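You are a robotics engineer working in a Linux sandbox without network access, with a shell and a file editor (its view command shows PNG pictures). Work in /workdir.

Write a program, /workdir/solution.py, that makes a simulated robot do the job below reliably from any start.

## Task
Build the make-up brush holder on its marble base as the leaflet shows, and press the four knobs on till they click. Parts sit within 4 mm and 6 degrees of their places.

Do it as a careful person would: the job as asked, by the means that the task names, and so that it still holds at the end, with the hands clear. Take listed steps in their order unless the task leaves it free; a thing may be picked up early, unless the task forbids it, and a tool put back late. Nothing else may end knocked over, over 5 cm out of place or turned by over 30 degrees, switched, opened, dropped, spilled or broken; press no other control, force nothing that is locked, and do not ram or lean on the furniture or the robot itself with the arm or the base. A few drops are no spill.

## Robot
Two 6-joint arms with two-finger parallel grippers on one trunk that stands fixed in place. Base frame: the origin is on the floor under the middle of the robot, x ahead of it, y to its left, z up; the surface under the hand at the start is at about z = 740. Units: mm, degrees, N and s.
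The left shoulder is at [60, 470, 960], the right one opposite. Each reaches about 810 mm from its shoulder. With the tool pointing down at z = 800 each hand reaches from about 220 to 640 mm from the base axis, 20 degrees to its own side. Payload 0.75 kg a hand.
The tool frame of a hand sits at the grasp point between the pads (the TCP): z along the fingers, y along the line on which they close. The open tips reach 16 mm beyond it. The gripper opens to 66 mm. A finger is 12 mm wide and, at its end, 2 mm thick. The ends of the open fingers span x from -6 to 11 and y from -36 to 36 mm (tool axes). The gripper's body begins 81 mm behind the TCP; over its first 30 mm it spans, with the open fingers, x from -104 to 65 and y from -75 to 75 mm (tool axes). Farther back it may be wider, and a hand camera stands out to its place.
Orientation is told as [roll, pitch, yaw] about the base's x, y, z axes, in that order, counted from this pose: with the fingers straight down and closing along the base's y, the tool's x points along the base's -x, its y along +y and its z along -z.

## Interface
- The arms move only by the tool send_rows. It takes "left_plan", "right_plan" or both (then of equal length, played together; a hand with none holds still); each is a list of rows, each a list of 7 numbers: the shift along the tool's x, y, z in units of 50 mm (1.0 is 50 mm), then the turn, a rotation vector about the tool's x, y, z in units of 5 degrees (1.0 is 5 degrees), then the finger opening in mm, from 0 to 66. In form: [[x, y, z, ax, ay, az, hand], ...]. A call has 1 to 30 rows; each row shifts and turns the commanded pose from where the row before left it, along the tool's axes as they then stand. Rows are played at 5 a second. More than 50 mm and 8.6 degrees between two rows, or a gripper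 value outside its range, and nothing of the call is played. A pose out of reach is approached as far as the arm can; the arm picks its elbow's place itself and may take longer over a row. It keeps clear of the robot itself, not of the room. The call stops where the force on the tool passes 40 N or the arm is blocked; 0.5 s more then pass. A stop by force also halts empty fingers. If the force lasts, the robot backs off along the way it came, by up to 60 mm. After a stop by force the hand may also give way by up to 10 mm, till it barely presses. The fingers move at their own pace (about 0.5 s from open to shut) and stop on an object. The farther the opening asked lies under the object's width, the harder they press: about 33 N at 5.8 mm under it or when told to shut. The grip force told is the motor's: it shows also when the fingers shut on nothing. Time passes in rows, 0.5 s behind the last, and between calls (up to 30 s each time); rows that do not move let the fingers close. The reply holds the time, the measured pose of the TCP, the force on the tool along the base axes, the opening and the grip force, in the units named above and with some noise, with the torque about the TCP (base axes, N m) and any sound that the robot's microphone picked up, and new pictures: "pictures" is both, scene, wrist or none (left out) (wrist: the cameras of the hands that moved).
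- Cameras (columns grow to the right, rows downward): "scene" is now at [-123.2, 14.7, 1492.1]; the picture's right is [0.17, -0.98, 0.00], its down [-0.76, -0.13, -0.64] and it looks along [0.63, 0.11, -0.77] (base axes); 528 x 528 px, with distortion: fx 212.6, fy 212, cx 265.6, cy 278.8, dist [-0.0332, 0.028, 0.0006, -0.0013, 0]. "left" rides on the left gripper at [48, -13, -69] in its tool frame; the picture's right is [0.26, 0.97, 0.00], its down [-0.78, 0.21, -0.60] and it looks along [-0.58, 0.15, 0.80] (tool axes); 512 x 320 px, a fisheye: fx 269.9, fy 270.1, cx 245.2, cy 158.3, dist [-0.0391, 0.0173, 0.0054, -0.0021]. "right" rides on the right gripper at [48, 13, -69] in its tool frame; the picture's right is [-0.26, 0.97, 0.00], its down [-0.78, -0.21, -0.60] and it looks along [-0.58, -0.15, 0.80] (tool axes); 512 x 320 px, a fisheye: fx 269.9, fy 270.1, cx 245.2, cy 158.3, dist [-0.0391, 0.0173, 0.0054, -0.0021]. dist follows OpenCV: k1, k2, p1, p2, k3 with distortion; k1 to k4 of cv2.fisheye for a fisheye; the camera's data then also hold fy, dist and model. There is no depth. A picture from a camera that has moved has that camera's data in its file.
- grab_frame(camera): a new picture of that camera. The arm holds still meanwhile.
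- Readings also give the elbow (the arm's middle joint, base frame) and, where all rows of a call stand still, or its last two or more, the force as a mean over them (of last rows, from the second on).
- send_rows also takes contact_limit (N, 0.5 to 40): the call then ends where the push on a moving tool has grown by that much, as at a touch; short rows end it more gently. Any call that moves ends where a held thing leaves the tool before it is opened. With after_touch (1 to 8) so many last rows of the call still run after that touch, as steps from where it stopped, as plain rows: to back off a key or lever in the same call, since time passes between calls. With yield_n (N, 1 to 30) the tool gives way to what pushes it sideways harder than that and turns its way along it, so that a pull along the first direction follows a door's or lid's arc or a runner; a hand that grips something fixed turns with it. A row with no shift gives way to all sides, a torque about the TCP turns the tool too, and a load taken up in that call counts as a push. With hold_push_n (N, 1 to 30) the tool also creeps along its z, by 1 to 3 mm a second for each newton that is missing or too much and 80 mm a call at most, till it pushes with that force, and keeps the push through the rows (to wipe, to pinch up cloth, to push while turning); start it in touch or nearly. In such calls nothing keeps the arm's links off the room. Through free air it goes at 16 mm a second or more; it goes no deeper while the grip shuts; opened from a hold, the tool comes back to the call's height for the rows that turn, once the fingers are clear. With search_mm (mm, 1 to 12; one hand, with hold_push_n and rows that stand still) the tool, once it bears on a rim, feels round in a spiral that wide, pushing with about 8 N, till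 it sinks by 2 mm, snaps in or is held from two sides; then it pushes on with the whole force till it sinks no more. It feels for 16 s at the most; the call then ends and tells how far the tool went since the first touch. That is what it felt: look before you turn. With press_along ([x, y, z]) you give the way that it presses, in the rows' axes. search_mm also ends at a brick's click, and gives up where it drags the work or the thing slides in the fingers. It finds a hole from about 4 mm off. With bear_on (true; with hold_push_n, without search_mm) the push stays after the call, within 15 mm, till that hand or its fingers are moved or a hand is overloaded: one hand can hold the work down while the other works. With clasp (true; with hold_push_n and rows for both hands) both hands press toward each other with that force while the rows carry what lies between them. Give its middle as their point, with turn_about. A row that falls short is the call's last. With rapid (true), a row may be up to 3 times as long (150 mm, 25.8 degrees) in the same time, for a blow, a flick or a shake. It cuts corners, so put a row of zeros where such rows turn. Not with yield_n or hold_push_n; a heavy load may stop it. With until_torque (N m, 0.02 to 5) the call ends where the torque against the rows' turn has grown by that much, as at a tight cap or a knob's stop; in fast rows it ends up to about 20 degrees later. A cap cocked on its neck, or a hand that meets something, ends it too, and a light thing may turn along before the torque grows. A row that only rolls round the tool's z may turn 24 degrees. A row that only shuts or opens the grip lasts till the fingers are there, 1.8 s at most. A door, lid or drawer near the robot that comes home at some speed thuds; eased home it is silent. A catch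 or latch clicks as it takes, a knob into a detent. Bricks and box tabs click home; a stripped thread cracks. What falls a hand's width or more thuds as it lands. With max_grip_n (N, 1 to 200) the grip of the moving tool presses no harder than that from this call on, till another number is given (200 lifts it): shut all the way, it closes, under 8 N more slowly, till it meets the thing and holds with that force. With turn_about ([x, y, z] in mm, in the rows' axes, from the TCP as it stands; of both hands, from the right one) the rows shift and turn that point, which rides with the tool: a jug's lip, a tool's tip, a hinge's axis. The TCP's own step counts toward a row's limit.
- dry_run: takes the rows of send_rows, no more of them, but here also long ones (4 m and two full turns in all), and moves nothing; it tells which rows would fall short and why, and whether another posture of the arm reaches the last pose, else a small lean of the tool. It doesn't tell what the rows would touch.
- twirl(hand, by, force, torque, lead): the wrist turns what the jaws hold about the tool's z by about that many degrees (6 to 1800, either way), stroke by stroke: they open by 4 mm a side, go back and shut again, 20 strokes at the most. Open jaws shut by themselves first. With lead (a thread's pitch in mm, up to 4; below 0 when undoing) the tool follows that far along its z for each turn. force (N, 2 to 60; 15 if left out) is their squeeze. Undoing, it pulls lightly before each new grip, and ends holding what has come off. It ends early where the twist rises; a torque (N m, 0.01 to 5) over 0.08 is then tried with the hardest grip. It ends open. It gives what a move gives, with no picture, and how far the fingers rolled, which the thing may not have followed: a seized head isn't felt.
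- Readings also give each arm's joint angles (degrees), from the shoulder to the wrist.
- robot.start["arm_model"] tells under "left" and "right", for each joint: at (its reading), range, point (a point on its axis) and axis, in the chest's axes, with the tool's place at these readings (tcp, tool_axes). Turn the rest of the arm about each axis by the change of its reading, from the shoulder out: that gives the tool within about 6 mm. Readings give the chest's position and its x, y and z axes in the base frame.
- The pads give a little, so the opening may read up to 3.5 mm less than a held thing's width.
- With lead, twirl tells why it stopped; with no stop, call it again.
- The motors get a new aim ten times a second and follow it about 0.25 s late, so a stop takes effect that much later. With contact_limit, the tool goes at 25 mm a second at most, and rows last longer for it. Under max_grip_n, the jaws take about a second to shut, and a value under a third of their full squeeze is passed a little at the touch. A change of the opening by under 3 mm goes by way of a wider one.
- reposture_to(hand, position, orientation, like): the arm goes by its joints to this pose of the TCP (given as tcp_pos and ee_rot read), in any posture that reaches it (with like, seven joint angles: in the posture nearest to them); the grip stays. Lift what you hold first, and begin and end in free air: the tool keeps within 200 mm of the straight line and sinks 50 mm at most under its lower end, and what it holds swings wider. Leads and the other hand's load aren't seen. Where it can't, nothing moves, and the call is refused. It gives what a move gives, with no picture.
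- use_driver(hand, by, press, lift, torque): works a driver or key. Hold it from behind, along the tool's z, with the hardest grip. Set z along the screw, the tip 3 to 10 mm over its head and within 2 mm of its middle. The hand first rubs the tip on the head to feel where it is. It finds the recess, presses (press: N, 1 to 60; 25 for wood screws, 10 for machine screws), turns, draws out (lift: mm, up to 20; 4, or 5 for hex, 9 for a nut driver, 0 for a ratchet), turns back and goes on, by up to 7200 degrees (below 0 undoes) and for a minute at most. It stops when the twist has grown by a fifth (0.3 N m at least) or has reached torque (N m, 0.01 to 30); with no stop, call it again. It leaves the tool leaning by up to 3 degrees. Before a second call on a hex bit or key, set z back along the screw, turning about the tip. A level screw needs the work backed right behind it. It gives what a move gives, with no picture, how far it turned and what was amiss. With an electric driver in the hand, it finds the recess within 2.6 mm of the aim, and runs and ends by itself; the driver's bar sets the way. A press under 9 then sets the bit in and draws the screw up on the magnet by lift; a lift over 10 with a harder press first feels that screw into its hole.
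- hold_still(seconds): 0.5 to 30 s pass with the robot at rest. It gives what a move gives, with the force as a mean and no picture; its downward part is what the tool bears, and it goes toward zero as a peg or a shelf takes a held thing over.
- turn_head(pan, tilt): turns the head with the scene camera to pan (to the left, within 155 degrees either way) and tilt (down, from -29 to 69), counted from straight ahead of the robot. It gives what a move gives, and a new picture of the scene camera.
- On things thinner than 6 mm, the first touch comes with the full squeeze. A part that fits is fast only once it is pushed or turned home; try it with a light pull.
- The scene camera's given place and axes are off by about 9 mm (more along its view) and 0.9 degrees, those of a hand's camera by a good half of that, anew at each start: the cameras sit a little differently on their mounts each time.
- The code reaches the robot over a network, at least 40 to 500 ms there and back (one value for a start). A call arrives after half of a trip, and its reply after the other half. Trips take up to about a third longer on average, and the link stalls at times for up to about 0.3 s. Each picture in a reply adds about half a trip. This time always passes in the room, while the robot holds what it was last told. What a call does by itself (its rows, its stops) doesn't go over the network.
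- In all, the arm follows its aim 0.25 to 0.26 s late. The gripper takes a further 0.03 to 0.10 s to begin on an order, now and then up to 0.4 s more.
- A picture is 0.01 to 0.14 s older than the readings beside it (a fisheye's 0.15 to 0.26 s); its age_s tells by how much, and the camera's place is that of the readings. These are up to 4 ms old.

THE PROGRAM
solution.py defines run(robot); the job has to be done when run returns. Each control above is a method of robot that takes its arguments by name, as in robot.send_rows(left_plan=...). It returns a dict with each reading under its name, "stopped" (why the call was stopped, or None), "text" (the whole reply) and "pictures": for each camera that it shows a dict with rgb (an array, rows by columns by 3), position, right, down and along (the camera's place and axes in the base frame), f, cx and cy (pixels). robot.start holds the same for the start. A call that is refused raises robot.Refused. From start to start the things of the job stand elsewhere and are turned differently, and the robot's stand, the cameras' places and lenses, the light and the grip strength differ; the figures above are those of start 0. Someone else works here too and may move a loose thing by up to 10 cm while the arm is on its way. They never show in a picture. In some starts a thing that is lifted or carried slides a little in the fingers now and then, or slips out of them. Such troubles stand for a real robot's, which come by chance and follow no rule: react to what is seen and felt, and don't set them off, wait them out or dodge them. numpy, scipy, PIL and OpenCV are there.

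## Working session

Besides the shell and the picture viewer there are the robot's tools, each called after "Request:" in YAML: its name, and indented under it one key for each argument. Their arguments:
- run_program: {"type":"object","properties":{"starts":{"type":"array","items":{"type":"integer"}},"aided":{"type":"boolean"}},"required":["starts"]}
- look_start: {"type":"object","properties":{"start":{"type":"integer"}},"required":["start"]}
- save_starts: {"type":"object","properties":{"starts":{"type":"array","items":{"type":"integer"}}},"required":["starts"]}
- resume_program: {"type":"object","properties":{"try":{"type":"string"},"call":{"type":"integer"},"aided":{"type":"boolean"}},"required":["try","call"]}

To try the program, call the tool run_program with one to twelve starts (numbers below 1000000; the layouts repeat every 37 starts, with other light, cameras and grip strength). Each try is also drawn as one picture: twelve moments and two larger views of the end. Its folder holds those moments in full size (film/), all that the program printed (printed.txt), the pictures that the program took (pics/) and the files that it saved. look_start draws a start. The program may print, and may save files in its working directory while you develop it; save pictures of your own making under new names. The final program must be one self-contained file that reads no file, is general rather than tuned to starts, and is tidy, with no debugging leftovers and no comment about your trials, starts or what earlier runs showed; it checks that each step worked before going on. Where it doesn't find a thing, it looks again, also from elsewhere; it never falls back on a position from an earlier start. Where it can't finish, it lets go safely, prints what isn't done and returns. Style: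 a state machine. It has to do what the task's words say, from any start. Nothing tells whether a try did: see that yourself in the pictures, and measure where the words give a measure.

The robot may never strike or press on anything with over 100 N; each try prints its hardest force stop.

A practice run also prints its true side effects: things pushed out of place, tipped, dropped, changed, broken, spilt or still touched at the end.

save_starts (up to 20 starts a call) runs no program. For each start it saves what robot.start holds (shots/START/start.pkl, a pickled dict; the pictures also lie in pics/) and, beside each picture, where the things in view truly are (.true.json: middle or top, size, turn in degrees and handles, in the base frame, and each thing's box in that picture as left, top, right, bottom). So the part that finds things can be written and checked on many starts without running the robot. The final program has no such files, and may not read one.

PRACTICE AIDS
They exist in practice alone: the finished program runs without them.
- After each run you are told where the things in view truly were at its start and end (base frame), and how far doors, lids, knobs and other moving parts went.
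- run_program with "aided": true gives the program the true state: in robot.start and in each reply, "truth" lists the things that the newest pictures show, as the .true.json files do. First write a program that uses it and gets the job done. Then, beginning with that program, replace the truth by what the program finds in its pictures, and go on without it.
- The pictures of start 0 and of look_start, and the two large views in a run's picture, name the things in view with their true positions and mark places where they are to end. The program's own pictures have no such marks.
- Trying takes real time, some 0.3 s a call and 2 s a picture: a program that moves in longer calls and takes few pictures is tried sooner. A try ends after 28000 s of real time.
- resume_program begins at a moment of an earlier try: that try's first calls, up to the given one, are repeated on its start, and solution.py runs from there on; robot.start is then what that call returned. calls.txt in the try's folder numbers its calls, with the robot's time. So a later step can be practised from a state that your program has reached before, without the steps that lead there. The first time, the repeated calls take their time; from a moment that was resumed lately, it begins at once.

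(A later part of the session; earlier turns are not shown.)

```bash
cd /workdir && cat src/e_plan.py
```

```text
# ---------------------------------------------------------------- finding room for the arms

def cloud_of(hulls, spacing):
    """Points spread over the edges and diagonals of convex pieces."""
    points = [np.linspace(a, b, int(norm(b - a) / spacing) + 2)
              for hull in map(np.array, hulls) for k, a in enumerate(hull) for b in hull[:k]]
    points = np.concatenate(points)
    return points[np.unique(np.round(points / (0.7 * spacing)), axis=0, return_index=True)[1]]


BODY_CLOUD = cloud_of(BODY_HULLS, 22.0)
FINGER_CLOUD = np.r_[cloud_of(FINGER_HULLS[:1], 7.0), cloud_of(FINGER_HULLS[1:], 16.0)]


def hand_cloud(width):
    finger = FINGER_CLOUD + (0, width / 2, 0)
    return np.r_[finger, finger * (1, -1, 1), BODY_CLOUD]


def clearance(points, things, enough=40.0):
    """The least distance from the points to the things."""
    least = enough
    for thing in things:
        T, boxes = thing.pose(), np.array(thing.shape.boxes, float)
        span = apply(T, corners_of(*thing.shape.span()))
        near = points[((points > span.min(0) - least) & (points < span.max(0) + least)).all(1)]
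        if len(near):
            P = apply(inverse(T), near)
            outside = np.maximum(boxes[:, None, 0] - P, P - boxes[:, None, 1])
            depth = np.minimum(outside.max(-1), 0)
            least = min(least, (np.linalg.norm(np.maximum(outside, 0), axis=-1) + depth).min())
    return least


def arm_spheres(hand, T):
    """Centres and radii of balls that hold the forearm and the hand."""
    _, joints, _ = hand.chain.walk(hand.chain.solve(T))
    on_hand = np.array([(0, 0, -160, 42), (0, 0, -110, 45), (0, -50, -95, 36), (0, 50, -95, 36), (-72, 0, -108, 48),
                        (45, 0, -78, 38), (0, -30, -50, 38), (0, 30, -50, 38), (0, -22, -5, 26), (0, 22, -5, 26)])
    forearm = np.c_[np.linspace(joints[2], joints[3], 7), np.full(7, 50.0)]
    return np.r_[forearm, np.c_[apply(T, on_hand[:, :3]), on_hand[:, 3]]]


def arm_gap(first, second):
    apart = np.linalg.norm(first[:, None, :3] - second[None, :, :3], axis=-1)
    return (apart - first[:, None, 3] - second[None, :, 3]).min()


def ease(hand, T):
    """How many degrees the arm has to spare at this pose; below 0 it is out of reach."""
    q = hand.angles(T)
    return min((q - hand.chain.LOWEST).min(), (hand.chain.HIGHEST - q).min())


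def room(T, width, things, load=None):
    """The clearance that a hand, and its load, have at this pose."""
    points = hand_cloud(width)
    if load is not None:
        points = np.r_[points, apply(load.local, load.shape.cloud())]
    points = apply(T, points)
    return min(clearance(points, things), points[:, 2].min() - TABLE_Z + 4)


# Rise, pull towards the shoulder, and the share of the way at each end that does nothing else.
DETOURS = ((0, 0, 0), (40, 0, 0), (40, 0, 0.2), (40, 50, 0), (90, 0, 0), (90, 0, 0.25), (90, 50, 0), (130, 0, 0.25),
           (90, 110, 0), (150, 60, 0), (150, 30, 0.25), (150, 130, 0), (180, 70, 0.25), (220, 160, 0), (230, 110, 0.25))


def route(hand, goal):
    """Joint readings that lead to a true pose, over or round what is in the way; None if there are none."""
    rig, chain = hand.rig, hand.chain
    other, things = rig.other(hand), rig.obstacles(hand.load)
    spheres = arm_spheres(other, other.pose())
    start, end = chain.q, hand.angles(goal)
    count = max(2, norm(gap(hand.pose(), goal)[:3]) / 22, abs(end - start).max() / 6)

    def margin(T):
        return min(room(T, hand.width, things, hand.load), arm_gap(arm_spheres(hand, T), spheres))

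    ends = [(T, min(margin(T) - 1, 10)) for T in (hand.pose(), goal)]

    def safe(q, enough):
        T = chain.forward(q + chain.error(q))
        wanted = min(least + 0.25 * norm(gap(E, T) * (1, 1, 0, 2, 2, 2)) for E, least in ends)
        return q[2] > min(22, start[2] - 1) and q[4] > min(8, start[4] - 1) and margin(T) > min(wanted, enough)

    for enough, (rise, pull, wait) in itertools.product((22, 11), DETOURS):
        path = []
        for t in np.linspace(0, 1, int(count / (1 - wait) + norm([rise, pull]) / 14) + 1)[1:]:
            s = np.clip((t - wait) / (1 - 2 * wait), 0, 1)
            T = chain.forward(start + (3 - 2 * s) * s * s * (end - start))
            inward = unit((chain.shoulder - T[:3, 3]) * (1, 1, 0))
            height = min(1, min(t, 1 - t) / (wait or 0.25))
            path.append(chain.solve(shifted(T, height * rise * UP + height ** 3 * pull * inward)))
            if not safe(path[-1], enough):
                break
        else:
            if hand.can_play(path):
                return path
    return None


def rest_pose(hand):
    return frame(hand.chain.shoulder + (240, -130 * hand.sign, 60), hand_axes(-15 * hand.sign))


def give_way(hand):
    """Draws an empty hand back to its own side. False if it cannot go, or is there already."""
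    out = hand.load is None and norm(hand.pose()[:2, 3] - hand.chain.shoulder[:2]) > 300
    path = out and route(hand, rest_pose(hand))
    if path:
        hand.play(path)
    return bool(path)


def travel(hand, goal):
    """Takes the hand through free air to a true pose; the other arm gives way if it has to."""
    path = route(hand, goal) or give_way(hand.rig.other(hand)) and route(hand, goal)
    if not path:
        raise Trouble(f"no free way for the {hand.side} arm")
    hand.play(path)


def sight_pose(hand, target, heading, tilt, distance, off_axis=42.0):
    """The tool's pose from which its camera sees the target between the open fingers."""
    R, eye = hand_axes(heading, tilt), hand.camera.local[:3, 3]
    line = unit(np.array([-np.sin(off_axis * RAD), -eye[1] / 110, np.cos(off_axis * RAD)]))
    return frame(target - R @ (eye + distance * line), R)


def lookouts(hand, points, distance, pitch, avoid=(), merit=None):
    """Poses from which the hand's camera sees the points, clear of the other arm's poses; best first."""
    rig, target = hand.rig, np.mean(points, 0)
    other, things = rig.other(hand), rig.obstacles(hand.load)
    taken = [arm_spheres(other, T) for T in (other.pose(), *avoid)]
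    outward, options = bearing(target - hand.chain.shoulder), []
    for swing in range(-105, 106, 15):
        for steeper in (-10, 0, 10, 20, 32):
            for farther in (0, 30, 70, 120, 200):
                view = 90 - pitch - steeper
                off_axis = min(42.0, max(view + 5, 25))
                T = sight_pose(hand, target, outward + swing, view - off_axis, distance + farther, off_axis)
                eye = (T @ hand.camera.local)[:3, 3]
                score = -abs(steeper) / 20 - farther / 50 - abs(swing) / 200 + (merit(eye) if merit else 0)
                options.append((norm(gap(hand.pose(), T)[:3]) / 400 - score, len(options), T, eye))
    heapq.heapify(options)
    while options:
        cost, index, T, eye = heapq.heappop(options)
        if eye is None:
            if min(arm_gap(arm_spheres(hand, T), spheres) for spheres in taken) > 25:
                if room(T, 66.0, things, hand.load) > 25:
                    yield T
        elif ease(hand, T) > 3:
            heapq.heappush(options, (cost + 4 * blocked(eye, points, things).mean(), index, T, None))


def go_look(hand, points, distance, pitch, avoid=(), merit=None):
    """Takes the hand, wide open, to where it sees the points."""
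    for T in itertools.islice(lookouts(hand, np.reshape(points, (-1, 3)), distance, pitch, avoid, merit), 0, 12, 2):
        if norm(gap(hand.pose(), T)[:3]) < 8 and norm(gap(hand.pose(), T)[3:]) < 3:
            return
        path = route(hand, T)
        if path:
            hand.opening = 66.0
            hand.play(path)
            return
    if not give_way(hand.rig.other(hand)):
        raise Trouble(f"no place from which the {hand.side} hand can look")
    go_look(hand, points, distance, pitch, avoid, merit)


def make_way(hand, *poses):
    """Draws the other hand back if its arm is too near to these poses."""
    other = hand.rig.other(hand)
    if min(arm_gap(arm_spheres(hand, T), arm_spheres(other, other.pose())) for T in poses) < 25:
        travel(other, rest_pose(other))


def backed(T, distance):
    return T @ raised(-distance)


def let_go(hand, distance=45.0):
    """Takes the strain off the arm, opens the fingers a little and draws them back."""
    hand.load = None
    with contextlib.suppress(Trouble):
        hand.glide(hand.pose(), free=False)
    hand.grip(min(66.0, max(hand.opening, hand.width + 12)))
    hand.glide(backed(hand.pose(), distance), step=7, free=False)
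```

```bash
cd /workdir && cat src/g_fit.py
```

```text
# ---------------------------------------------------------------- seating a part

REST_LEAN = 19.0  # how far the white divider can lean in its groove
RAMP = 30.0  # how far the teal divider is tilted to catch it
ASIDE = 9.5  # how far off the white one's middle it does so
BASE_DOUBTS = [(k, k, 0, 0, 0, k) for k in (0.3, 2.5, 7.0)]
LEAN_DOUBTS = [(0.1, 0.1, 0.1, 0.5, 0.5, 0.2), (0.3, 0.3, 0.5, 2.0, 2.0, 0.6)]
SEAT_DOUBTS = {WHITE: [(0.2, 0.2, 0.2, 1.0, 0.1, 0.2), (0.3, 0.3, 0.7, 5.0, 0.3, 0.3)],
               FRAME: [(k, k, 0.3 * k, 0.2 * k, 0.2 * k, 0.4 * k) for k in (0.5, 2.5)],
               KNOB: [(k, k, k, 0, 0, 0) for k in (0.6, 2.0)]}


def confirm_base(views, base):
    """Finds the base, which may have been pushed, and with it the errors of the arms that look at it."""
    guesses = [guess(base, doubt) for doubt in BASE_DOUBTS] + [view.camera.parent.parent.loosen for view in views]
    if not confirm(views, base, guesses, need=0.42):
        raise Gone(base)


def confirm_seated(views, part):
    """Finds how a part stands in its seat; the white divider alone can lean far to either side."""
    doubts = SEAT_DOUBTS.get(part.kind, LEAN_DOUBTS)
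    guesses = [guess(part, doubt) for doubt in doubts]
    if part.kind is WHITE:
        guesses += [guess(part, doubts[-1], shift=frame(R=turn([lean, 0, 0]))) for lean in (-22, 22)]
    return confirm(views, part, guesses, part.kind.need)


def at_seat(kind, X):
    """Whether a part at this pose in its seat's frame is all the way down."""
    low, high = kind.shape.span()
    foot = apply(X, corners_of(low, high * (1, 1, 0)))
    return foot[:, 2].max() < kind.slack and norm(X[:2, 3]) < 4 and lean_of(X) < 6


def corner_pose(corner, tilt, inset, height):
    """A part tilted so that the given corner is lowest, and drawn back from that corner's walls."""
    sign = np.sign(corner[:2])
    return frame((*(-sign * inset), height)) @ about(corner, (-sign[1] * tilt[1], sign[0] * tilt[0], 0))


def stray(attempt):
    """After the first attempts, each aims a little beside the place where the seat was seen."""
    return (attempt > 1) * 1.3 * np.array([np.cos(2.4 * attempt), np.sin(2.4 * attempt), 0])


class Fitter:
    """Brings the part in a hand into its seat. Poses are those of the part, in the seat's frame."""

    def __init__(self, hand, base, seat, mates, sights):
        self.hand, self.base, self.seat, self.mates, self.sights = hand, base, seat, mates, sights
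        self.rig, self.part, self.kind, self.watcher = hand.rig, hand.load, hand.load.kind, hand.rig.other(hand)
        self.attempts = 0

    def world(self):
        return self.base.pose() @ self.seat

    def tool(self, X):
        return self.world() @ X @ inverse(self.part.local)

    def pose(self, body=None):
        return inverse(self.world()) @ (body or self.part).pose()

    def height(self, point=(0, 0, 0)):
        return apply(self.pose(), point)[2]

    def over(self, mate, height):
        """The place on the seat's floor under a point of a mate's axis."""
        return apply(self.pose(mate), (0, 0, height)) * (1, 1, 0)

    def held_end(self):
        return np.sign(inverse(self.part.local)[0, 3])

    def engaged(self):
        return norm(self.pose()[:2, 3]) < 45 and self.height() < self.kind.entry + 20

    def towards_arm(self, axis):
        """1 if this axis of the seat points to the arm's shoulder, else -1."""
        return 1 if apply(inverse(self.world()), self.hand.chain.shoulder)[axis] > 0 else -1

    def seated(self):
        return at_seat(self.kind, self.pose())

    def watch(self, shun=None):
        """Sets the other hand to see the seat from the side that this hand's camera cannot judge."""
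        poses = [self.tool(raised(self.kind.entry + 12)), self.tool(np.eye(4))]
        if self.kind is TEAL:
            poses.append(self.tool(astride(white_lean(self), 85, RAMP * np.sign(white_lean(self)), 0)))

        def merit(eye):
            across = abs(unit((eye - self.world()[:3, 3])[:2]) @ unit(poses[1][:2, 1]))
            return -2 * abs(across - 0.8) - (0 if shun is None else 4 * (norm(eye - shun) < 70))

        go_look(self.watcher, apply(self.world(), self.sights), 160, 38, poses, merit)

    def look(self, slide=0.3):
        """Finds the base, the part in the fingers and its mates with both hands' cameras."""
        views = self.rig.look(self.watcher, self.hand)
        confirm_base(views, self.base)
        slides = [(k, 0.1, k, 0.2, k + 0.2, 0.2) for k in (slide, 3.0, 8.0)]
        guesses = [guess(self.part, doubt, self.hand.pose()) for doubt in slides]
        guesses += [hand.chain.loosen for hand, view in zip((self.watcher, self.hand), views) if view.matched < 8]
        if self.kind is POST:
            guesses += [guess(self.part, slides[1], self.hand.pose(), raised(-drop)) for drop in (12, 24)]
        if self.kind is not KNOB:
            pad = apply(inverse(self.part.local), (3, 0, 8))
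            swings = [about(pad, angle * self.part.local[1, :3]) for angle in (-11, 11, -22, 22, -33, 33)]
            guesses += [guess(self.part, slides[1], self.hand.pose(), swing) for swing in swings]
        if confirm(views[::-1], self.part, guesses, self.kind.need, 0.62 if self.kind is POST else 0.52) is False:
            raise Gone(self.part)
        for mate in self.mates:
            if confirm_seated(views, mate) is False and self.kind is TEAL and self.height() > 70:
                raise Gone(mate)

    def hover(self, X, point=(0, 0, 0), slack=0.8):
        self.hand.glide(self.tool(X), step=8)
        self.hand.settle(self.tool(X), apply(self.part.local, point), (slack, 1.2), tries=4)

    def press(self, *poses, step=1.5, push=(0, 0, 0)):
        self.hand.glide(*map(self.tool, poses), step=step, push=self.world()[:3, :3] @ push, free=False)

    def trace(self, poses):
        """Goes through the poses, one a row."""
        self.hand.play([self.hand.angles(self.tool(X)) for X in poses], free=False)

    def lift(self, height):
        self.press(raised(height - self.height()) @ self.pose(), step=4)

    def drag(self, X, corner, way, depth):
        """Pushes a corner that rests on a rim ever harder towards its place in pose X. True if it dropped in.

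        Each push goes sideways first and down afterwards, since the joints' friction differs for the two.
        """
        rim = self.height(corner)
        X = raised(rim - apply(X, corner)[2]) @ X
        for force in (0.5, 1.1, 1.8, 2.6):
            self.press(X, step=9, push=force * unit(way) - 1.5 * UP)
            if self.height(corner) > rim - 1.6:
                self.press(raised(-depth) @ X, step=9, push=force * unit(way))
            if self.height(corner) < rim - 1.6:
                return True
            if (apply(self.pose(), corner) - apply(X, corner)) @ unit(way) > 2.5:
                break
        return False

    def find_slot(self, slot, corner, tilt, inset, aside):
        """Rests the low corner of a rolled plate beside a slot and draws it across. True if it dropped in."""
        def pose(offset, height):
            return slot @ corner_pose(corner, (tilt, 8), np.array([inset, offset]), height)

        self.hover(pose(aside, 2.5), corner, 1.0)
        self.press(pose(aside, -2))
        return self.drag(pose(0, 0), corner, corner[1] * slot[:3, 1], 3.2)


def seat_white(f, attempt):
    """One end goes into the groove and slides home; then the other end comes down."""
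    end = np.array([38.5 * f.held_end(), 0, 0])
    if f.height() < GROOVE_DEPTH + 2:
        f.lift(GROOVE_DEPTH + 6)
    if not f.find_slot(raised(GROOVE_DEPTH), end + (0, PLATE_HALF * (-1) ** attempt, 0), 4, 3, 2.3 + attempt // 2 % 2):
        return False
    f.press(corner_pose(end, (4, 0), -1, -0.5), corner_pose(end, (0, 0), -1, -2), step=2, push=0.6 * unit(end))
    f.press(raised(-3))
    return True


def lean_white(f):
    """The white divider cannot stand by itself: it is leant as far as its groove allows, so that it does not topple."""
    way = -f.towards_arm(1)
    f.press(frame(R=turn([way * (REST_LEAN - 3), 0, 0])) @ raised(-2), step=4)
    return frame(R=turn([way * REST_LEAN, 0, 0]))


def white_lean(f):
    return np.degrees(np.arcsin(f.over(f.mates[0], 80)[0] / 80))


def astride(lean, height, tilt, aside, off=0.0):
    """The teal divider, tilted, with the mouth of its slot at a height on a leaning white one."""
    return frame(R=turn([0, lean, 0])) @ frame((off, aside, height), turn([0, tilt - lean, 0]))


def expect_lean(f, lean):
    white, = f.mates
    white.put(f.base, f.seat @ frame(R=turn([0, lean, 0])) @ inverse(f.seat) @ white.seat, SEAT_DOUBTS[WHITE][0])


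def holds_white(f):
    return norm(f.pose()[[0, 2], 3]) < 78.3 and abs(white_lean(f)) < 12


def catch_white(f, attempt):
    """The tilted lower edge is a ramp along which the white divider's top slides into the slot.

    It keeps well aside of the white divider's own slot, which would let that one fall back.
    """
    way, aside = np.sign(white_lean(f)), ASIDE * f.towards_arm(1)
    off = -way * (2.0, 0.7, 3.0)[attempt % 3]
    f.hover(astride(white_lean(f), 87, way * RAMP, 1.7 * aside, off), slack=3.7)
    f.look()
    f.hover(astride(white_lean(f), 84, way * RAMP, 1.7 * aside, off), slack=0.7)
    f.press(astride(white_lean(f), 78.5, way * RAMP, 1.7 * aside, off))
    f.press(astride(way * 5, 77, way * RAMP, aside), step=2)
    f.press(astride(way * 5, 75, way * 5, aside), step=5)
    expect_lean(f, np.degrees(np.arcsin(f.pose()[0, 3] / 76)))
    f.look()
    if not holds_white(f):
        lean = way * REST_LEAN
        f.press(astride(lean, 78.5, lean, aside), astride(lean, 87, lean, aside), step=2)
        expect_lean(f, lean)


def seat_teal(f, attempt):
    """Its slot takes the white divider by the top edge and stands it up; then the slots meet, and down it goes."""
    if f.height() > 60:
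        if not holds_white(f):
            catch_white(f, attempt)
        if not holds_white(f):
            return False
        lean, aside = 0.6 * white_lean(f), ASIDE * f.towards_arm(1)
        f.press(astride(lean, 66, lean, aside), astride(0, 44, 0, aside), step=3)
        expect_lean(f, 0)
        f.look()
    if f.height() > 37:
        if not f.find_slot(raised(40), np.array([0, -PLATE_HALF * f.towards_arm(1), 40]), 0, 0, 1.8 + attempt % 3):
            return False
        f.press(raised(32), step=2)
        f.press(raised(9), step=3)
    end = np.array([38.5 * f.held_end(), 0, 0])
    for swing in (0, 1.5, 2.5):
        def pose(inset, height, tilt, k):
            return frame(yaw=swing * np.sin(0.75 * k)) @ corner_pose(end, (tilt, 0), inset, height)

        f.press(pose(0.5, GROOVE_DEPTH + 1, 1, 0))
        steps = np.linspace(0, 1, 14 if swing else 5)[1:]
        f.trace([pose(0.5, 4 - 5 * t, 1, 17 * t) for t in steps]
                + [pose(-0.5, -1 - 2 * t, 1 - t, 17 * t) for t in steps])
        f.press(raised(-4))
        if f.seated():
            return True
    return False


def seat_post(f, attempt):
    """The lowest corner goes in first and slides into the socket's corner; then the post is stood up."""
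    wrist = unit(apply(inverse(f.world()), backed(f.hand.pose(), Chain.HAND)[:3, 3])[:2])
    things = f.rig.obstacles(f.part)

    def merit(corner):
        T = f.tool(corner_pose(corner, (6, 6), 0, SOCKET_DEPTH))
        return corner[:2] @ wrist + 2 * min(ease(f.hand, T), 8) + 3 * min(room(T, f.hand.width, things), 4)

    corner = sorted(square(POST_HALF, 0, (POST_HALF,)), key=merit, reverse=True)[attempt % 3 == 2]

    def pose(inset, height, tilt=6):
        return frame(stray(attempt)) @ corner_pose(corner, (tilt, tilt), inset, SOCKET_DEPTH + height)

    if f.height() < SOCKET_DEPTH + 2:
        f.lift(SOCKET_DEPTH + 5)
    f.hover(pose(3.2, 3), corner, 1.0)
    f.press(pose(3.2, -3.5))
    if not f.drag(pose(-0.5, 0), corner, corner, 4) and f.height(corner) > SOCKET_DEPTH - 3.5:
        return False
    f.press(pose(-1.2, -8, 3), step=2, push=0.6 * unit(corner))
    f.press(raised(3), raised(-2.5), step=2)
    return True


def seat_pane(f, attempt):
    """One corner goes into a post's groove, then the other; then the pane slides down."""
    end = np.array([39.5 * f.held_end(), 0, 0])

    def tops():
        return sorted((f.over(post, POST_BODY) for post in f.mates), key=lambda top: top[0])

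    def mouth():
        first, second = tops()
        return frame((first + second) / 2 + POST_TOP * UP, yaw=bearing(second - first))

    def pose(inset, height, tilt, yaw=0.0):
        return mouth() @ about(end, (0, 0, yaw)) @ corner_pose(end, (tilt, 0), inset, height)

    if f.height() < POST_TOP + 3:
        f.lift(POST_TOP + 6)
    if f.height() > POST_TOP + 12:
        f.hover(pose(0.3, 21, 0), end, 1.0)
        f.hover(pose(0.7, 3, 3), end, 1.0)
        f.look()
    if attempt % 3 < 2:
        f.hover(pose(0.7, 2.5, 3), end, 0.5)
        f.press(pose(0.7, -4.5, 3))
    else:
        f.find_slot(mouth(), end + (0, PLATE_HALF * (-1) ** attempt, 0), 3, 0.7, 1.8)
    if f.height(end) > POST_TOP - 1.8:
        return False
    for yaw in (0, 0.7, -0.7):
        f.press(pose(-0.6, -4, 3, yaw), pose(-0.6, -6.5, 0, yaw), step=1)
        if f.height() < POST_TOP - 3:
            break
        f.press(pose(0, -4, 4.5))
    else:
        return False
    f.press(raised(62), step=3)
    f.look()
    if norm(np.subtract(*tops())) > 2 * PITCH + 2.6:
        return False
    for height in (44, 26, 10, -3):
        f.press(raised(height), step=4.5)
        if f.height() > max(height, 0) + 5:
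            return False
    return True


def slip_over(f, pins, attempt):
    """Lowers a part with holes onto pins whose middle is given by a function. True if it went on."""
    entry = f.kind.entry
    if f.height() < entry + 2:
        f.lift(entry + 4)
    if not attempt:
        f.hover(frame(pins() + (entry + 3) * UP), slack=1.2)
        f.look()
    middle = pins() + stray(attempt)
    f.hover(frame(middle + (entry + 3) * UP), slack=0.7)
    f.press(frame(middle + (entry - 7) * UP))
    if f.height() > entry - 4:
        f.trace([frame(middle + (k / 9 * np.cos(k), k / 9 * np.sin(k), entry - 7)) for k in range(19)])
    if f.height() > entry - 4:
        return False
    f.press(frame(pins() - 3 * UP), step=2)
    return True


def seat_frame(f, attempt):
    return slip_over(f, lambda: np.mean([f.over(post, POST_HEIGHT) for post in f.mates], 0), attempt)


def clicked(rig):
    return rig.sounds.rfind("snap") > rig.sounds.rfind("pop")


def seat_knob(f, attempt):
    """The knob goes over the pin that stands out of the frame, and is pressed till it clicks."""
    def pin():
        holes = apply(f.pose(f.mates[0]), square(PITCH, 0, (PITCH,))) * (1, 1, 0)
        return min(holes, key=norm)

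    if clicked(f.rig) or slip_over(f, pin, attempt):
        for force in (3, 6, 10, 15):
            if not clicked(f.rig):
                f.press(frame(pin() - 3 * UP), push=-force * UP)
    return clicked(f.rig)


ROUTINES = {WHITE: seat_white, TEAL: seat_teal, POST: seat_post, PANE: seat_pane, FRAME: seat_frame, KNOB: seat_knob}
```

```bash
cd /workdir && cat src/ca_find.py src/d_hand.py; cat tmp/ck.py; cat tmp/t41.py; cat tmp/dbg.py
```

```text
# ---------------------------------------------------------------- finding things by their colours

TABLE_CELLS = np.concatenate(np.meshgrid(np.arange(150, 800, 8.0), np.arange(-600, 600, 8.0), [TABLE_Z]), -1)


def ramp(x, zero, one):
    return np.clip((x - zero) / (one - zero), 0, 1)


class Colours:
    """A picture's pixels sorted by colour, reckoned from the table's wood as that camera shows it."""

    def __init__(self, view, woods):
        self.view = view
        logs = np.log(cv2.GaussianBlur(view.image, (0, 0), 0.7) + 6)
        if view.camera not in woods:
            uv = view.pixels(TABLE_CELLS[20:-20, 20:-12])
            woods[view.camera] = np.median(sample(logs, uv)[sample(view.hidden, uv, True, 1) == 0], 0)
        red, light, blue = np.moveaxis(logs - woods[view.camera], -1, 0)
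        red, blue = red - light, blue - light
        grey = ramp(abs(red + 0.18), 0.17, 0.09) * ramp(blue, 0.08, 0.17)
        maps = [ramp(blue, -0.12, -0.26), ramp(red, 0.0, 0.1) * ramp(blue, 0.08, 0.17), ramp(red, -0.26, -0.4), grey,
                grey * ramp(light, -0.1, 0.2), ramp(np.hypot(red, blue), 0.12, 0.08) * ramp(light, -0.6, -0.4)]
        self.maps = np.dstack(maps) * (view.hidden == 0)[..., None]
        self.glare = (light > 0.15) & (red < -0.04)
        self.smooth = np.dstack([cv2.GaussianBlur(m, (0, 0), 1.3) for m in maps])

    def read(self, points, tints):
        """How much each point shows its colour, and whether it is in the picture."""
        u, v, inside = self.view.cells(points)
        return self.smooth[v, u, tints], inside & (self.view.hidden[v, u] == 0)

    def score(self, dots, places):
        """From 0 to 1, how well the dots match at each place (x, y, yaw)."""
        xy = places[:, :1] + 1j * places[:, 1:2] + np.exp(1j * RAD * places[:, 2:]) * (dots[:, 0] + 1j * dots[:, 1])
        points = np.stack([xy.real, xy.imag, np.broadcast_to(dots[:, 2], xy.shape)], -1)
        values, seen = self.read(points, dots[:, 3].astype(int))
        weights = dots[:, 4]
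        match = np.where(seen, values, np.where(weights > 0, 0.45, 0.25)) @ weights
        return match / weights[weights > 0].sum()

    def shows(self, body):
        """Whether the picture has the body's colour where it should be; None if that place is hidden."""
        dots = body.shape.dots[body.shape.dots[:, 4] > 0]
        points = apply(body.pose(), dots[:, :3])
        values, seen = self.read(points, np.where(dots[:, 3] == PALE, GREY, dots[:, 3]).astype(int))
        seen &= ~blocked(self.view.camera.place(), points, [b for b in self.view.bodies if b is not body])
        return bool(values[seen].mean() > 0.3) if seen.sum() > 1 else None

    def seeds(self, dots, count):
        """Random places that put one of the dots on a pixel of its colour."""
        rng, C, places = self.view.rng, self.view.camera.pose(), [np.zeros((0, 3))]
        marks = dots[dots[:, 4] > 0]
        for tint in np.unique(marks[:, 3]):
            pixels = np.argwhere(self.maps[..., int(tint)] > 0.5)[:, ::-1]
            if len(pixels):
                dot = rng.choice(marks[marks[:, 3] == tint], count)
                ray = rays(self.view.pic, rng.choice(pixels, count)) @ C[:3, :3].T
                hit = C[:3, 3] + ray * ((dot[:, 2] - C[2, 3]) / np.minimum(ray[:, 2], -0.01))[:, None]
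                yaw = rng.uniform(-180, 180, count)
                xy = hit[:, 0] + 1j * hit[:, 1] - np.exp(1j * RAD * yaw) * (dot[:, 0] + 1j * dot[:, 1])
                places.append(np.c_[xy.real, xy.imag, yaw])
        return np.concatenate(places)

    def spot(self, dots, allowed, least):
        """The distinct places (x, y, yaw) at which the dots match, best first."""
        places = self.seeds(dots, 16000)
        places = places[(abs(places[:, :2] - (520, 0)) < (380, 640)).all(1)]
        places = (places if allowed is None else places[allowed(places)])[:12000]
        places = distinct(places[np.argsort(-self.score(dots, places))][:1500], 12.0, 60)
        if not len(places):
            return places
        for width in (8.0, 6.0, 4.0, 3.0, 2.0, 1.0):
            steps = self.view.rng.normal(0, width, (16, 3)) * (1, 1, 0.7) * (np.arange(16) > 0)[:, None]
            tried = places[:, None] + steps
            scores = self.score(dots, tried.reshape(-1, 3)).reshape(-1, 16)
            places, best = tried[np.arange(len(places)), scores.argmax(1)], scores.max(1)
        return distinct(places[np.argsort(-best)][:(best > least).sum()], 16.0, 12)

    def knobs(self, shape):
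        """The places (x, y) of small pale things with no pale thing beside them."""
        return self.spot(shape.dots + (0, 0, TABLE_Z + 3, 0, 0), None, 0.88)[:, :2]

    def table(self):
        """Points of bare table."""
        values, seen = self.read(TABLE_CELLS, WOOD)
        bare = cv2.morphologyEx((seen & (values > 0.7)).astype(np.uint8), cv2.MORPH_OPEN, np.ones((5, 5), np.uint8))
        return TABLE_CELLS[bare > 0][:, :2]


def distinct(places, apart, most):
    kept = []
    while len(places) and len(kept) < most:
        kept.append(places[0])
        places = places[np.linalg.norm(places[:, :2] - places[0, :2], axis=1) > apart]
    return np.reshape(kept, (-1, 3))


def locate(colours, body, members, height=0.0, allowed=None):
    """Finds a thing that stands on the table by its colours, then by the edges of it and of what it holds."""
    view, belief = colours.view, body.belief
    pieces = [(body.shape.dots, np.eye(4))] + [(member.shape.dots, member.local) for member in members]
    dots = np.concatenate([np.c_[apply(raised(TABLE_Z + height) @ T, d[:, :3]), d[:, 3:]] for d, T in pieces])
    edged = [piece for piece in (body, *members) if len(piece.shape.rows)]
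    before, saved = (body.parent, body.placed, view.bodies), belief.save()
    view.bodies = list({*view.bodies, body, *members})
    for x, y, yaw in colours.spot(dots, allowed, 0.6)[:4]:
        body.put(None, frame((x, y, TABLE_Z + height), yaw=yaw), [4, 4, 0.4, 0.15, 0.15, 2.5])
        if view.fit(edged, need=0.42, least=0.25 * body_share(edged)):
            if body in edged or sum(colours.shows(member) is True for member in members) >= 0.6 * len(members):
                return True
        belief.restore(saved)
    body.parent, body.placed, view.bodies = before
    return False


def body_share(bodies):
    """The weight of edges that a clear view of the bodies would give."""
    return sum(0.4 * body.shape.rows[:, 18].sum() for body in bodies)


# ---------------------------------------------------------------- the arms

class Trouble(Exception):
    """A step did not work."""


class Gone(Trouble):
    """A thing does not show where it should."""

    def __init__(self, thing):
        super().__init__(f"the {thing.name} is not where it should be")
        self.thing = thing


class Toppled(Trouble):
    """A knob looks as if it did not stand on its foot."""


def between(A, B, step, angle):
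    """Evenly spaced poses from A (left out) to B."""
    v = gap(A, B)
    count = int(max(1, np.ceil(norm(v[:3]) / step), np.ceil(norm(v[3:]) / angle)))
    return [nudged(A, v * k / count) for k in range(1, count + 1)]


class Hand:
    """One arm: its estimated true pose, and moves that allow for its sag and friction."""

    MOUNTS = {"left": frame([48, -13, -69], turn([-31.14, -23.97, 72.46])),
              "right": frame([48, 13, -69], turn([-25.67, -33.36, 100.8]))}
    MOUNT_SIGMAS = [2.7, 2.7, 7.0, 0.3, 0.35, 0.3]
    PLAY = [0.45, 0.45, 0.5, 0.12, 0.12, 0.08]
    STIFFNESS = np.array([50, 265, 227, 10, 37, 10]) * RAD

    def __init__(self, rig, side):
        self.rig, self.side, self.sign = rig, side, 1 if side == "left" else -1
        shoulder = np.array(rig.robot.start["chest position"]) + (60, 470 * self.sign, 0)
        self.chain = Chain(rig.belief, shoulder)
        self.tool, self.camera = Body(rig.belief, "tool"), Body(rig.belief, "camera")
        self.tool.put(self.chain, np.eye(4), self.PLAY)
        self.camera.put(self.tool, self.MOUNTS[side], self.MOUNT_SIGMAS)
        self.reading = self.aim = read_pose(rig.robot.start, side)
        self.opening, self.load, self.fell_short, self.calibrated = 66.0, None, False, False
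        self.read(rig.robot.start)

    def read(self, reply):
        reading = read_pose(reply, self.side)
        moved = gap(self.reading, reading)
        self.tool.fade(np.exp(-norm(moved[:3]) / 150 - norm(moved[3:]) / 30 - 0.002), self.PLAY)
        self.reading, self.chain.q = reading, self.chain.solve(reading)
        self.width = reply[self.side + "_width"]

    def pose(self):
        return self.tool.pose()

    def angles(self, T):
        """What the joints read when the tool truly stands at T."""
        q = self.chain.solve(T @ inverse(self.tool.local))
        return q - self.chain.error(q)

    def aim_for(self, q, step, push):
        """The command that brings the joints, by the given step, to q and pushes there with a force."""
        loads = self.chain.loads(q)
        sag = np.array([0, 0.15 * loads[0], 0.1 * loads[1], 0, 0, 0])
        friction = np.array([0.08, 0.11 * abs(loads[0]), 0.45, 0.12, 0.15, 0.18])
        torque = push @ self.chain.jacobian(q, self.chain.forward(q)[:3, 3])[:3] / RAD / 1000
        strain = torque / self.STIFFNESS
        return self.chain.forward(q - sag + np.tanh((step + strain) / 0.08) * friction + strain)

    def rows_to(self, aim):
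        rows = []
        for T in between(self.aim, aim, 45.0, 8.0):
            v = gap(self.aim, T).reshape(2, 3) @ self.aim[:3, :3]
            rows.append([*(v[0] / 50).tolist(), *(v[1] / 5).tolist(), float(self.opening)])
            self.aim = T
        return rows

    def send(self, rows, **options):
        for first in range(0, len(rows), 30):
            plan = {self.side + "_plan": rows[first:first + 30]}
            reply = self.rig.call("send_rows", pictures="none", **plan, **options)
            if reply["stopped"]:
                self.aim = self.reading
                raise Trouble(f"the {self.side} arm was stopped: {reply['stopped']}")
            self.fell_short |= "out of reach" in reply["text"]
            if self.load and not self.holds(self.load.kind):
                raise Trouble(f"the {self.load.name} slipped")

    def holds(self, kind):
        return abs(self.width - kind.width) < (1.2 if kind.width < 5 else 2.5)

    def rows_for(self, angles, push):
        rows, last = [], self.chain.q
        for q, force in zip(angles, np.broadcast_to(push, (len(angles), 3))):
            rows += self.rows_to(self.aim_for(q, q - last, force))
            last = q
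        return rows

    def can_play(self, angles):
        """Asks the robot whether the way is clear of its own body."""
        aim = self.aim
        rows = self.rows_for(angles[::-1][::1 + len(angles) // 14][::-1], np.zeros(3))
        self.aim = aim
        return "every row is in reach" in self.rig.robot.dry_run(**{self.side + "_plan": rows[:30]})["text"]

    def play(self, angles, push=(0, 0, 0), free=True):
        """Takes the joints through the given readings, one a row; in free air it learns from the miss."""
        self.fell_short = False
        self.send(self.rows_for(angles, push))
        miss = self.chain.q - angles[-1]
        if self.fell_short:
            self.aim = self.aim_for(self.chain.q, np.zeros(6), np.zeros(3))
        elif free:
            gain = np.clip(abs(miss).max() / 1.5, 0.35, 0.9)
            self.aim = self.chain.forward(self.chain.solve(self.aim) + gain * miss)

    def glide(self, *poses, step=15.0, **options):
        """Moves in straight lines through true poses."""
        path = [self.pose()]
        for T in poses:
            path += between(path[-1], T, step, step / 3)
        self.play([self.angles(T) for T in path[1:]], **options)

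    def settle(self, goal, tip=(0, 0, 0), slack=(0.7, 1.5), tries=6):
        """Corrects until a point of the tool is at its place, sideways and in height."""
        for _ in range(tries):
            miss = apply(goal, tip) - apply(self.pose(), tip)
            if norm(miss[:2]) < slack[0] and abs(miss[2]) < slack[1] and norm(gap(self.pose(), goal)[3:]) < 0.7:
                return
            self.glide(goal)

    def grip(self, opening, rows=2):
        self.opening = opening
        self.send([[0.0] * 6 + [float(opening)]] * rows)

    def jump(self, T):
        """Goes to a pose in free air by the robot's own planner, which also fixes the command."""
        angles = Rotation.from_matrix(T[:3, :3] @ DOWN).as_euler("xyz", degrees=True)
        self.rig.call("reposture_to", hand=self.side, position=T[:3, 3].tolist(), orientation=angles.tolist())
        self.aim = T


class Rig:
    """The robot with its cameras, and the things that it knows of."""

    def __init__(self, robot):
        self.robot, self.belief, self.things, self.sounds, self.woods = robot, Belief(), [], "", {}
        self.left, self.right = self.hands = Hand(self, "left"), Hand(self, "right")
        self.stands = [Body(self.belief, "stand") for _ in range(3)]
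        self.add("deck", DECK).put(None, np.eye(4), np.zeros(6))

    def call(self, name, **arguments):
        reply = getattr(self.robot, name)(**arguments)
        for hand in self.hands:
            hand.read(reply)
        self.sounds += f" {reply.get('heard') or ''}"
        return reply

    def other(self, hand):
        return self.right if hand is self.left else self.left

    def add(self, name, shape):
        self.things.append(Body(self.belief, name, shape))
        return self.things[-1]

    def obstacles(self, *but):
        return [thing for thing in self.things if thing.found() and thing not in but]

    def hulls(self, viewer=None, fingers=True):
        hulls = []
        for hand in self.hands:
            own = hand is viewer
            pieces = list(BODY_HULLS[:3] if own else BODY_HULLS)
            pieces += finger_hulls(hand.width) if fingers or not own else []
            hulls += [apply(hand.pose(), piece) for piece in pieces]
        return hulls

    def pictures(self, *hands):
        plans = {hand.side + "_plan": [[0.0] * 6 + [float(hand.opening)]] for hand in hands}
        pictures = self.call("send_rows", pictures="wrist", **plans)["pictures"]
        return [pictures[hand.side] for hand in hands]

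    def look(self, *hands):
        """The views from the hands' cameras, taken at rest."""
        pictures = self.pictures(*hands)
        return [View(pic, hand.camera, self.obstacles(), self.hulls(hand)) for hand, pic in zip(hands, pictures)]

    def shoot(self, hand, stand):
        """The colours of a view whose camera stays behind on a stand when the hand moves on."""
        shot = Colours(self.look(hand)[0], self.woods)
        stand.put(hand.camera, np.eye(4), np.zeros(6))
        stand.join(None)
        shot.view.camera = stand
        return shot

    def calibrate(self, hand):
        """Finds how the camera sits on its mount from the outline of the fingers at three openings."""
        shots, results = [], []
        for opening in (34.0, 50.0, 66.0):
            hand.grip(opening, 3)
            view = View(*self.pictures(hand), hand.camera, [], self.hulls(hand, fingers=False))
            shots.append((view, fingers_shape(hand.width)))
        start = self.belief.save()
        for first, shift in itertools.product(range(len(shots)), (0, -9, 9)):
            self.belief.restore(start)
            hand.camera.local = hand.camera.local @ raised(shift)
            for view, hand.tool.shape in shots[first:] + shots[:first]:
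                view.fit([hand.tool])
            results.append((np.mean([view.support for view, _ in shots]) - abs(shift) / 900, self.belief.save()))
        support, best = max(results, key=lambda result: result[0])
        hand.calibrated = support > 0.72
        self.belief.restore(best if hand.calibrated else start)
        hand.camera.loosen([0.2, 0.2, 0.2, 0, 0, 0])
import sys,os,glob,pickle;sys.path.insert(0,'/workdir')
os.chdir('/workdir/tmp')
import solution as S
from solution import *
class Fake:
    Refused=type('Refused',(Exception,),{})
    def dry_run(self,**k):return {'text':'every row is in reach'}
S.ROBOT[0]=Fake()
def load(run,n):
    fs=sorted(glob.glob(f'/workdir/runs/{run}/ck_*.pkl'));f=[f for f in fs if int(f[-8:-4])<=n][-1]
    b,name=S.restore(f);print(f[-11:],name);return b
import json
def replay(b,run,n):
    """sets the hands' readings to those of call n and returns views of that call's pictures"""
    L={e['n']:e for e in pickle.load(open(f'/workdir/runs/{run}/log.pkl','rb'))}
    for h in b.rig.hands:h.read(L[n]['reply'])
    vs=[];num=sorted({int(os.path.basename(f).split('_')[0]) for f in glob.glob(f'/workdir/runs/{run}/pics/*.png')})[1:]
    n=num[[k for k in L if L[k]['args'].get('pictures')=='wrist'].index(n)]
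    for h in b.rig.hands:
        p=f'/workdir/runs/{run}/pics/{n:03d}_{h.side}'
        if os.path.exists(p+'.png'):
            pic=json.load(open(p+'.json'));pic['rgb']=cv2.imread(p+'.png')[...,::-1].copy()
            v=View(pic,h.camera,b.rig.obstacles(),b.rig.hulls(h));v.nv=900+len(vs);v.who=h.side[0];v.fitted=[];vs.append(v)
    return vs
def zoom(v,body,name,half=40,s=10):
    c=v.pixels(apply(body.pose(),body.shape.cloud().mean(0)));x0,y0=(c-half).astype(int)
    im=np.pad(v.pic['rgb'][...,::-1],((half*2,)*2,(half*2,)*2,(0,0)))[y0+2*half:y0+4*half,x0+2*half:x0+4*half]
    im=cv2.resize(im.copy(),None,fx=s,fy=s,interpolation=cv2.INTER_CUBIC)
    m,share,sl=v.edges([body]);off,mer=v.peaks(m,4,body.shape.faint);uv,n=m[:,:2],m[:,2:4]
    for p,nn,o,m in zip(uv,n,off,mer):
        P=lambda q:tuple(int(a) for a in (q-(x0,y0)+.5)*s)
        cv2.circle(im,P(p),2,(0,255,0),-1)
        for oo,mm in zip(o,m):
            if mm>0.15:cv2.circle(im,P(p+nn*oo),2,(0,0,255) if mm>.5 else (255,0,0),-1)
    cv2.imwrite(name,(255*(im[::-1,::-1]/255.)**.75).astype(np.uint8))
from ck import *
def go(run,ck,n,tag,half=48):
    b=load(run,ck);f=b.fitter
    L={e['n']:e for e in pickle.load(open(f'/workdir/runs/{run}/log.pkl','rb'))}
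    for j in L:
        if ck<j<n:
            for h in b.rig.hands:h.read(L[j]['reply'])
    vs=replay(b,run,n);vs=vs if f.watcher.side=='left' else vs[::-1]
    confirm_base(vs,b.base);w=f.mates[0]
    confirm(vs[::-1],f.part,[guess(f.part,(2,.1,2,.2,2,.2),f.hand.pose())])
    st=b.rig.belief.save()
    for d in [(0.2,0.2,0.2,1,.1,.2),(0.2,0.2,0.2,5,.1,.2),(0.5,0.5,1.0,4,1,.5),(0.7,0.8,1.5,5,2,1.)]:
        b.rig.belief.restore(st);S.FITS.clear();guess(w,d)()
        for v in vs:v.fit([w],0.1)
        print(d,S.FITS,twist_of(inverse(w.seat)@w.local))
    for k,v in enumerate(vs):zoom(v,w,f'z{tag}{k}.png',half*(1+k),int(380/half/(1+k)))
go('026_start125',114,118,0);go('026_start125',120,121,1)
from sys import path;path.insert(0,'/workdir/dev');from mont import mont
mont([cv2.imread(f'z{t}{k}.png') for t in (0,1) for k in (0,1)],2,'m.png')
import pickle,time,sys,types,io,os,traceback
np.set_printoptions(precision=1,suppress=True,linewidth=200)
LOG=[];ROBOT=[None];CALL0=[0];DRY=[0];NV=[0]
_F=open('log.txt','w')
def note(*a):print(*a,file=_F,flush=True)
def ncall():return CALL0[0]+len(LOG)+DRY[0]
def now():return '[%d %.0fs]'%(ncall(),LOG[-1]['reply']['t'] if LOG else 0)
_call=Rig.call
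def _logged(self,name,**a):
    r=_call(self,name,**a)
    LOG.append(dict(n=ncall()+1,name=name,args=a,reply={k:v for k,v in r.items() if k!='pictures'},aim={h.side:h.aim for h in self.hands},pose={h.side:h.pose() for h in self.hands}))
    if r.get('heard') or r['stopped']:note(now(),'HEARD',r.get('heard'),'STOP',r['stopped'])
    for h in self.hands:
        if h.load and r[h.side+'_gripper_force']<12:note(now(),'WEAK',h.load.name,r[h.side+'_gripper_force'],h.width,h.pose()[:3,3])
    return r
Rig.call=_logged
class _P(pickle.Pickler):
    def persistent_id(self,o):
        if o is ROBOT[0]:return 'robot'
        if isinstance(o,type) and o.__module__==__name__:return 'c:'+o.__name__
        if isinstance(o,Kind):return 'c:'+[k for k in('BASE','WHITE','TEAL','POST','PANE','FRAME','KNOB') if globals()[k] is o][0]
        if isinstance(o,BaseException):return 's:'+str(o)
class _U(pickle.Unpickler):
    def persistent_load(self,i):return ROBOT[0] if i=='robot' else i[2:] if i[0]=='s' else globals()[i[2:]]
def checkpoint(obj,name):
    _P(open('ck_%04d.pkl'%ncall(),'wb')).dump((obj,name,ncall(),NV[0]))
def restore(path):
    obj,name,CALL0[0],NV[0]=_U(open(path,'rb')).load();return obj,name
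_can=Hand.can_play
def _cp(self,a):
    DRY[0]+=1;ok=_can(self,a)
    if not ok:note('  dry run refused',self.side,self.chain.forward(a[-1])[:3,3])
    return ok
Hand.can_play=_cp
def variant(tag):
    os.makedirs('/tmp/var',exist_ok=True)
    for k in range(99):
        try:os.mkdir('/tmp/var/%s_%d'%(tag,k));return k
        except FileExistsError:pass
def draw(view,s=2):
    im=cv2.resize(view.pic['rgb'][...,::-1].copy(),None,fx=s,fy=s,interpolation=cv2.INTER_CUBIC)
    if view.fitted:
        uv,share,sl=view.edges(view.fitted);uv=uv[:,:2]
        for p,sh in zip(uv,share):cv2.circle(im,tuple(int(v) for v in ((p+.5)*s-.5)*16),10,(0,255,0) if sh>0.04 else (255,128,0),-1,cv2.LINE_AA,4)
    cv2.imwrite('v%03d.jpg'%view.nv,im[::-1,::-1])
_look=Rig.look
def _llook(self,*hands):
    vs=_look(self,*hands)
    for v,h in zip(vs,hands):v.nv=NV[0];NV[0]+=1;v.who=h.side[0];v.fitted=[];draw(v)
    return vs
Rig.look=_llook
FITS=[];SEEN=[];CAL=[]
_fit=View.fit
def _lfit(self,bodies,*a,**k):
    ok=_fit(self,bodies,*a,**k)
    if bodies[0].name=='tool':CAL.append(self.support);return ok
    self.fitted+=[b for b in bodies if b not in self.fitted]
    FITS.append('%s%s%.2f/%d'%(self.who,':' if ok else '!',self.support,self.exposed));return ok
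View.fit=_lfit
_confirm=confirm
def confirm(views,body,*a,**k):
    FITS.clear();r=_confirm(views,body,*a,**k)
    SEEN.append('%s %s %s;'%(body.name.split()[0][:5],{1:'',False:'ABSENT',None:'hid'}.get(r,'#%s'%r),' '.join(FITS[:45 if len(views)>2 else 6])));SEEN[0]=SEEN[0] if SEEN[0][0]=='v' else 'v%d '%views[0].nv+SEEN[0]
    for v in views:draw(v)
    return r
def flush():
    if SEEN:note('      ',*SEEN);SEEN.clear()
_locate=locate
def locate(c,body,*a,**k):
    FITS.clear();r=_locate(c,body,*a,**k);draw(c.view);flush();note('   locate v%d'%c.view.nv,body.name,r,*FITS,*((body.place(),round(yaw_of(body.pose()))) if r else ()));return r
def foff(f,p=(0,0,0)):return np.r_[apply(f.pose(),p)-p,turn_of(f.pose()[:3,:3])].round(1)
def logged(cls,name,after):
    old=getattr(cls,name)
    def new(self,*a,**k):
        r=old(self,*a,**k);flush();note(now(),name,*after(self,r,a));return r
    setattr(cls,name,new)
def spread(b,o):
    A=adjoint(inverse(b.pose()))@(b.slope()-o.slope());return np.sqrt(np.maximum(np.diag(A@b.belief.cov@A.T),0))
for _n in('look','hover','press','trace'):logged(Fitter,_n,lambda f,r,a,n=_n:(foff(f),)+((spread(f.part,f.base)[:3],*[twist_of(inverse(m.seat)@m.local) for m in f.mates[:2]]) if n=='look' else ()))
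logged(Rig,'calibrate',lambda r,_,a:(a[0].side,a[0].calibrated,(inverse(Hand.MOUNTS[a[0].side])@a[0].camera.local)[:3,3],sorted(np.reshape(CAL[-27:],(9,3)).mean(1).round(2).tolist())[::-2]))
logged(Build,'note_knobs',lambda b,r,a:[k.place()[:2].round() for k in b.loose(KNOB)])
logged(Build,'slide_base',lambda b,r,a:(a[0].side,'goal',a[2][:2,3],round(yaw_of(a[2]))))
logged(Build,'restage',lambda b,r,a:(a[0].name,a[0].place(),round(lean_of(a[0].pose()))))
logged(Build,'study',lambda b,r,a:(b.part.placed,b.part.centre(),'lean',round(lean_of(b.part.pose())),round(bearing(b.part.pose()[:3,2]))))
logged(Hunt,'find',lambda h,r,a:(h.part.name,r,h.part.centre(),h.part.pose()[:3,2].round(2).tolist()))
_pick=pick
def pick(hand,part,g):
    note(now(),'pick',part.name,hand.side,part.place(),'lean',round(lean_of(part.pose())),'tilt',round(lean_of(g@frame(R=DOWN))));_pick(hand,part,g);flush()
def wrap_state(name):
    old=getattr(Build,name)
    def new(self):
        flush();note(now(),'==',name,*([self.fitter.kind.name,self.fitter.attempts] if name in('seat','release') else []))
        if name in('fetch','carry','recover','place_base','search'):checkpoint(self,name)
        try:r=old(self)
        except Exception as e:flush();note(now(),'TROUBLE',repr(e));raise
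        if name=='check':flush();note('   left at',twist_of(inverse(self.part.seat)@self.part.local))
        return r
    setattr(Build,name,new)
for _n in STATES if 'STATES' in globals() else ('wake','survey','place_base','fetch','carry','seat','release','check','recover','search','study','carry_on','change_view','give_up','finish','rescue'):
    if hasattr(Build,_n):wrap_state(_n)
RESUME=None
def run(robot):
    ROBOT[0]=robot
    try:
        if RESUME:
            b,name=restore(RESUME);b.wake=getattr(b,name)
            for h in b.rig.hands:h.read(robot.start)
        else:b=Build(robot)
        b.run()
    except Exception:flush();note(traceback.format_exc()[-900:]);print('CRASH')
    finally:pickle.dump(LOG,open('log.pkl','wb'));note(now(),'END cpu %.0f'%time.process_time())
```

```bash
cd /workdir && ls runs/027_start32 | tr '\n' ' ' | cut -c1-600; echo; tail -n 75 runs/027_start32/log.txt | cut -c1-260
```

```text
calls.txt ck_0026.pkl ck_0040.pkl ck_0050.pkl ck_0070.pkl ck_0082.pkl ck_0112.pkl ck_0125.pkl ck_0141.pkl ck_0152.pkl ck_0169.pkl ck_0179.pkl ck_0196.pkl ck_0208.pkl ck_0223.pkl ck_0233.pkl ck_0258.pkl ck_0269.pkl ck_0295.pkl ck_0305.pkl ck_0326.pkl ck_0336.pkl ck_0360.pkl ck_0372.pkl ck_0386.pkl ck_0397.pkl ck_0413.pkl ck_0423.pkl ck_0439.pkl ck_0442.pkl ck_0452.pkl ck_0462.pkl ck_0492.pkl ck_0497.pkl ck_0500.pkl ck_0505.pkl ck_0544.pkl ck_0583.pkl ck_0622.pkl ck_0661.pkl ck_0700.pkl film film.png log.pkl log.txt pics printed.txt solution.py v000.jpg v001.jpg v002.jpg v003.jpg v004.jpg v005.j

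[556 884s] note_knobs
[559 887s] note_knobs
[562 891s] note_knobs
[565 895s] note_knobs
[568 900s] note_knobs
[571 903s] note_knobs
[574 907s] note_knobs
[577 912s] note_knobs
[580 917s] note_knobs
[583 923s] note_knobs
[583 923s] TROUBLE Trouble('a part was not found')
[583 923s] == recover
[586 926s] note_knobs
[586 926s] == survey
[589 929s] note_knobs
[592 933s] note_knobs
[595 936s] note_knobs
[598 941s] note_knobs
[601 944s] note_knobs
[604 948s] note_knobs
[607 953s] note_knobs
[610 957s] note_knobs
[613 960s] note_knobs
[616 966s] note_knobs
[619 971s] note_knobs
[622 977s] note_knobs
[622 977s] TROUBLE Trouble('a part was not found')
[622 977s] == recover
[625 980s] note_knobs
[625 980s] == survey
[628 983s] note_knobs
[631 987s] note_knobs
[634 991s] note_knobs
[637 994s] note_knobs
[640 998s] note_knobs
[643 1002s] note_knobs
[646 1007s] note_knobs
[649 1010s] note_knobs
[652 1014s] note_knobs
[655 1019s] note_knobs
[658 1024s] note_knobs
[661 1030s] note_knobs
[661 1030s] TROUBLE Trouble('a part was not found')
[661 1030s] == recover
[664 1033s] note_knobs
[664 1033s] == survey
[667 1036s] note_knobs
[670 1040s] note_knobs
[673 1044s] note_knobs
[676 1048s] note_knobs
[679 1051s] note_knobs
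[682 1055s] note_knobs
[685 1060s] note_knobs
[688 1064s] note_knobs
[691 1067s] note_knobs
[694 1072s] note_knobs
[697 1077s] note_knobs
[700 1083s] note_knobs
[700 1083s] TROUBLE Trouble('a part was not found')
[700 1083s] == recover
[703 1086s] note_knobs
[703 1086s] == survey
[706 1089s] note_knobs
[709 1093s] note_knobs
[712 1097s] note_knobs
[715 1101s] note_knobs
[718 1104s] note_knobs
[721 1108s] note_knobs
[724 1113s] note_knobs
[727 1117s] note_knobs
[729 1119s] HEARD None STOP stopped in row 7 (right hand): the force on the tool passed its limit at 40 N (the readings are from after the stop) (hand on the other arm); the commanded pose is now the measured one
[729 1119s] TROUBLE Trouble('the left arm was stopped: stopped in row 7 (right hand): the force on the tool passed its limit at 40 N (the readings are from after the stop) (hand on the other arm); the commanded pose is now the measured one')
[729 1119s] == give_up
[729 1119s] == finish
[733 1126s] END cpu 65
```

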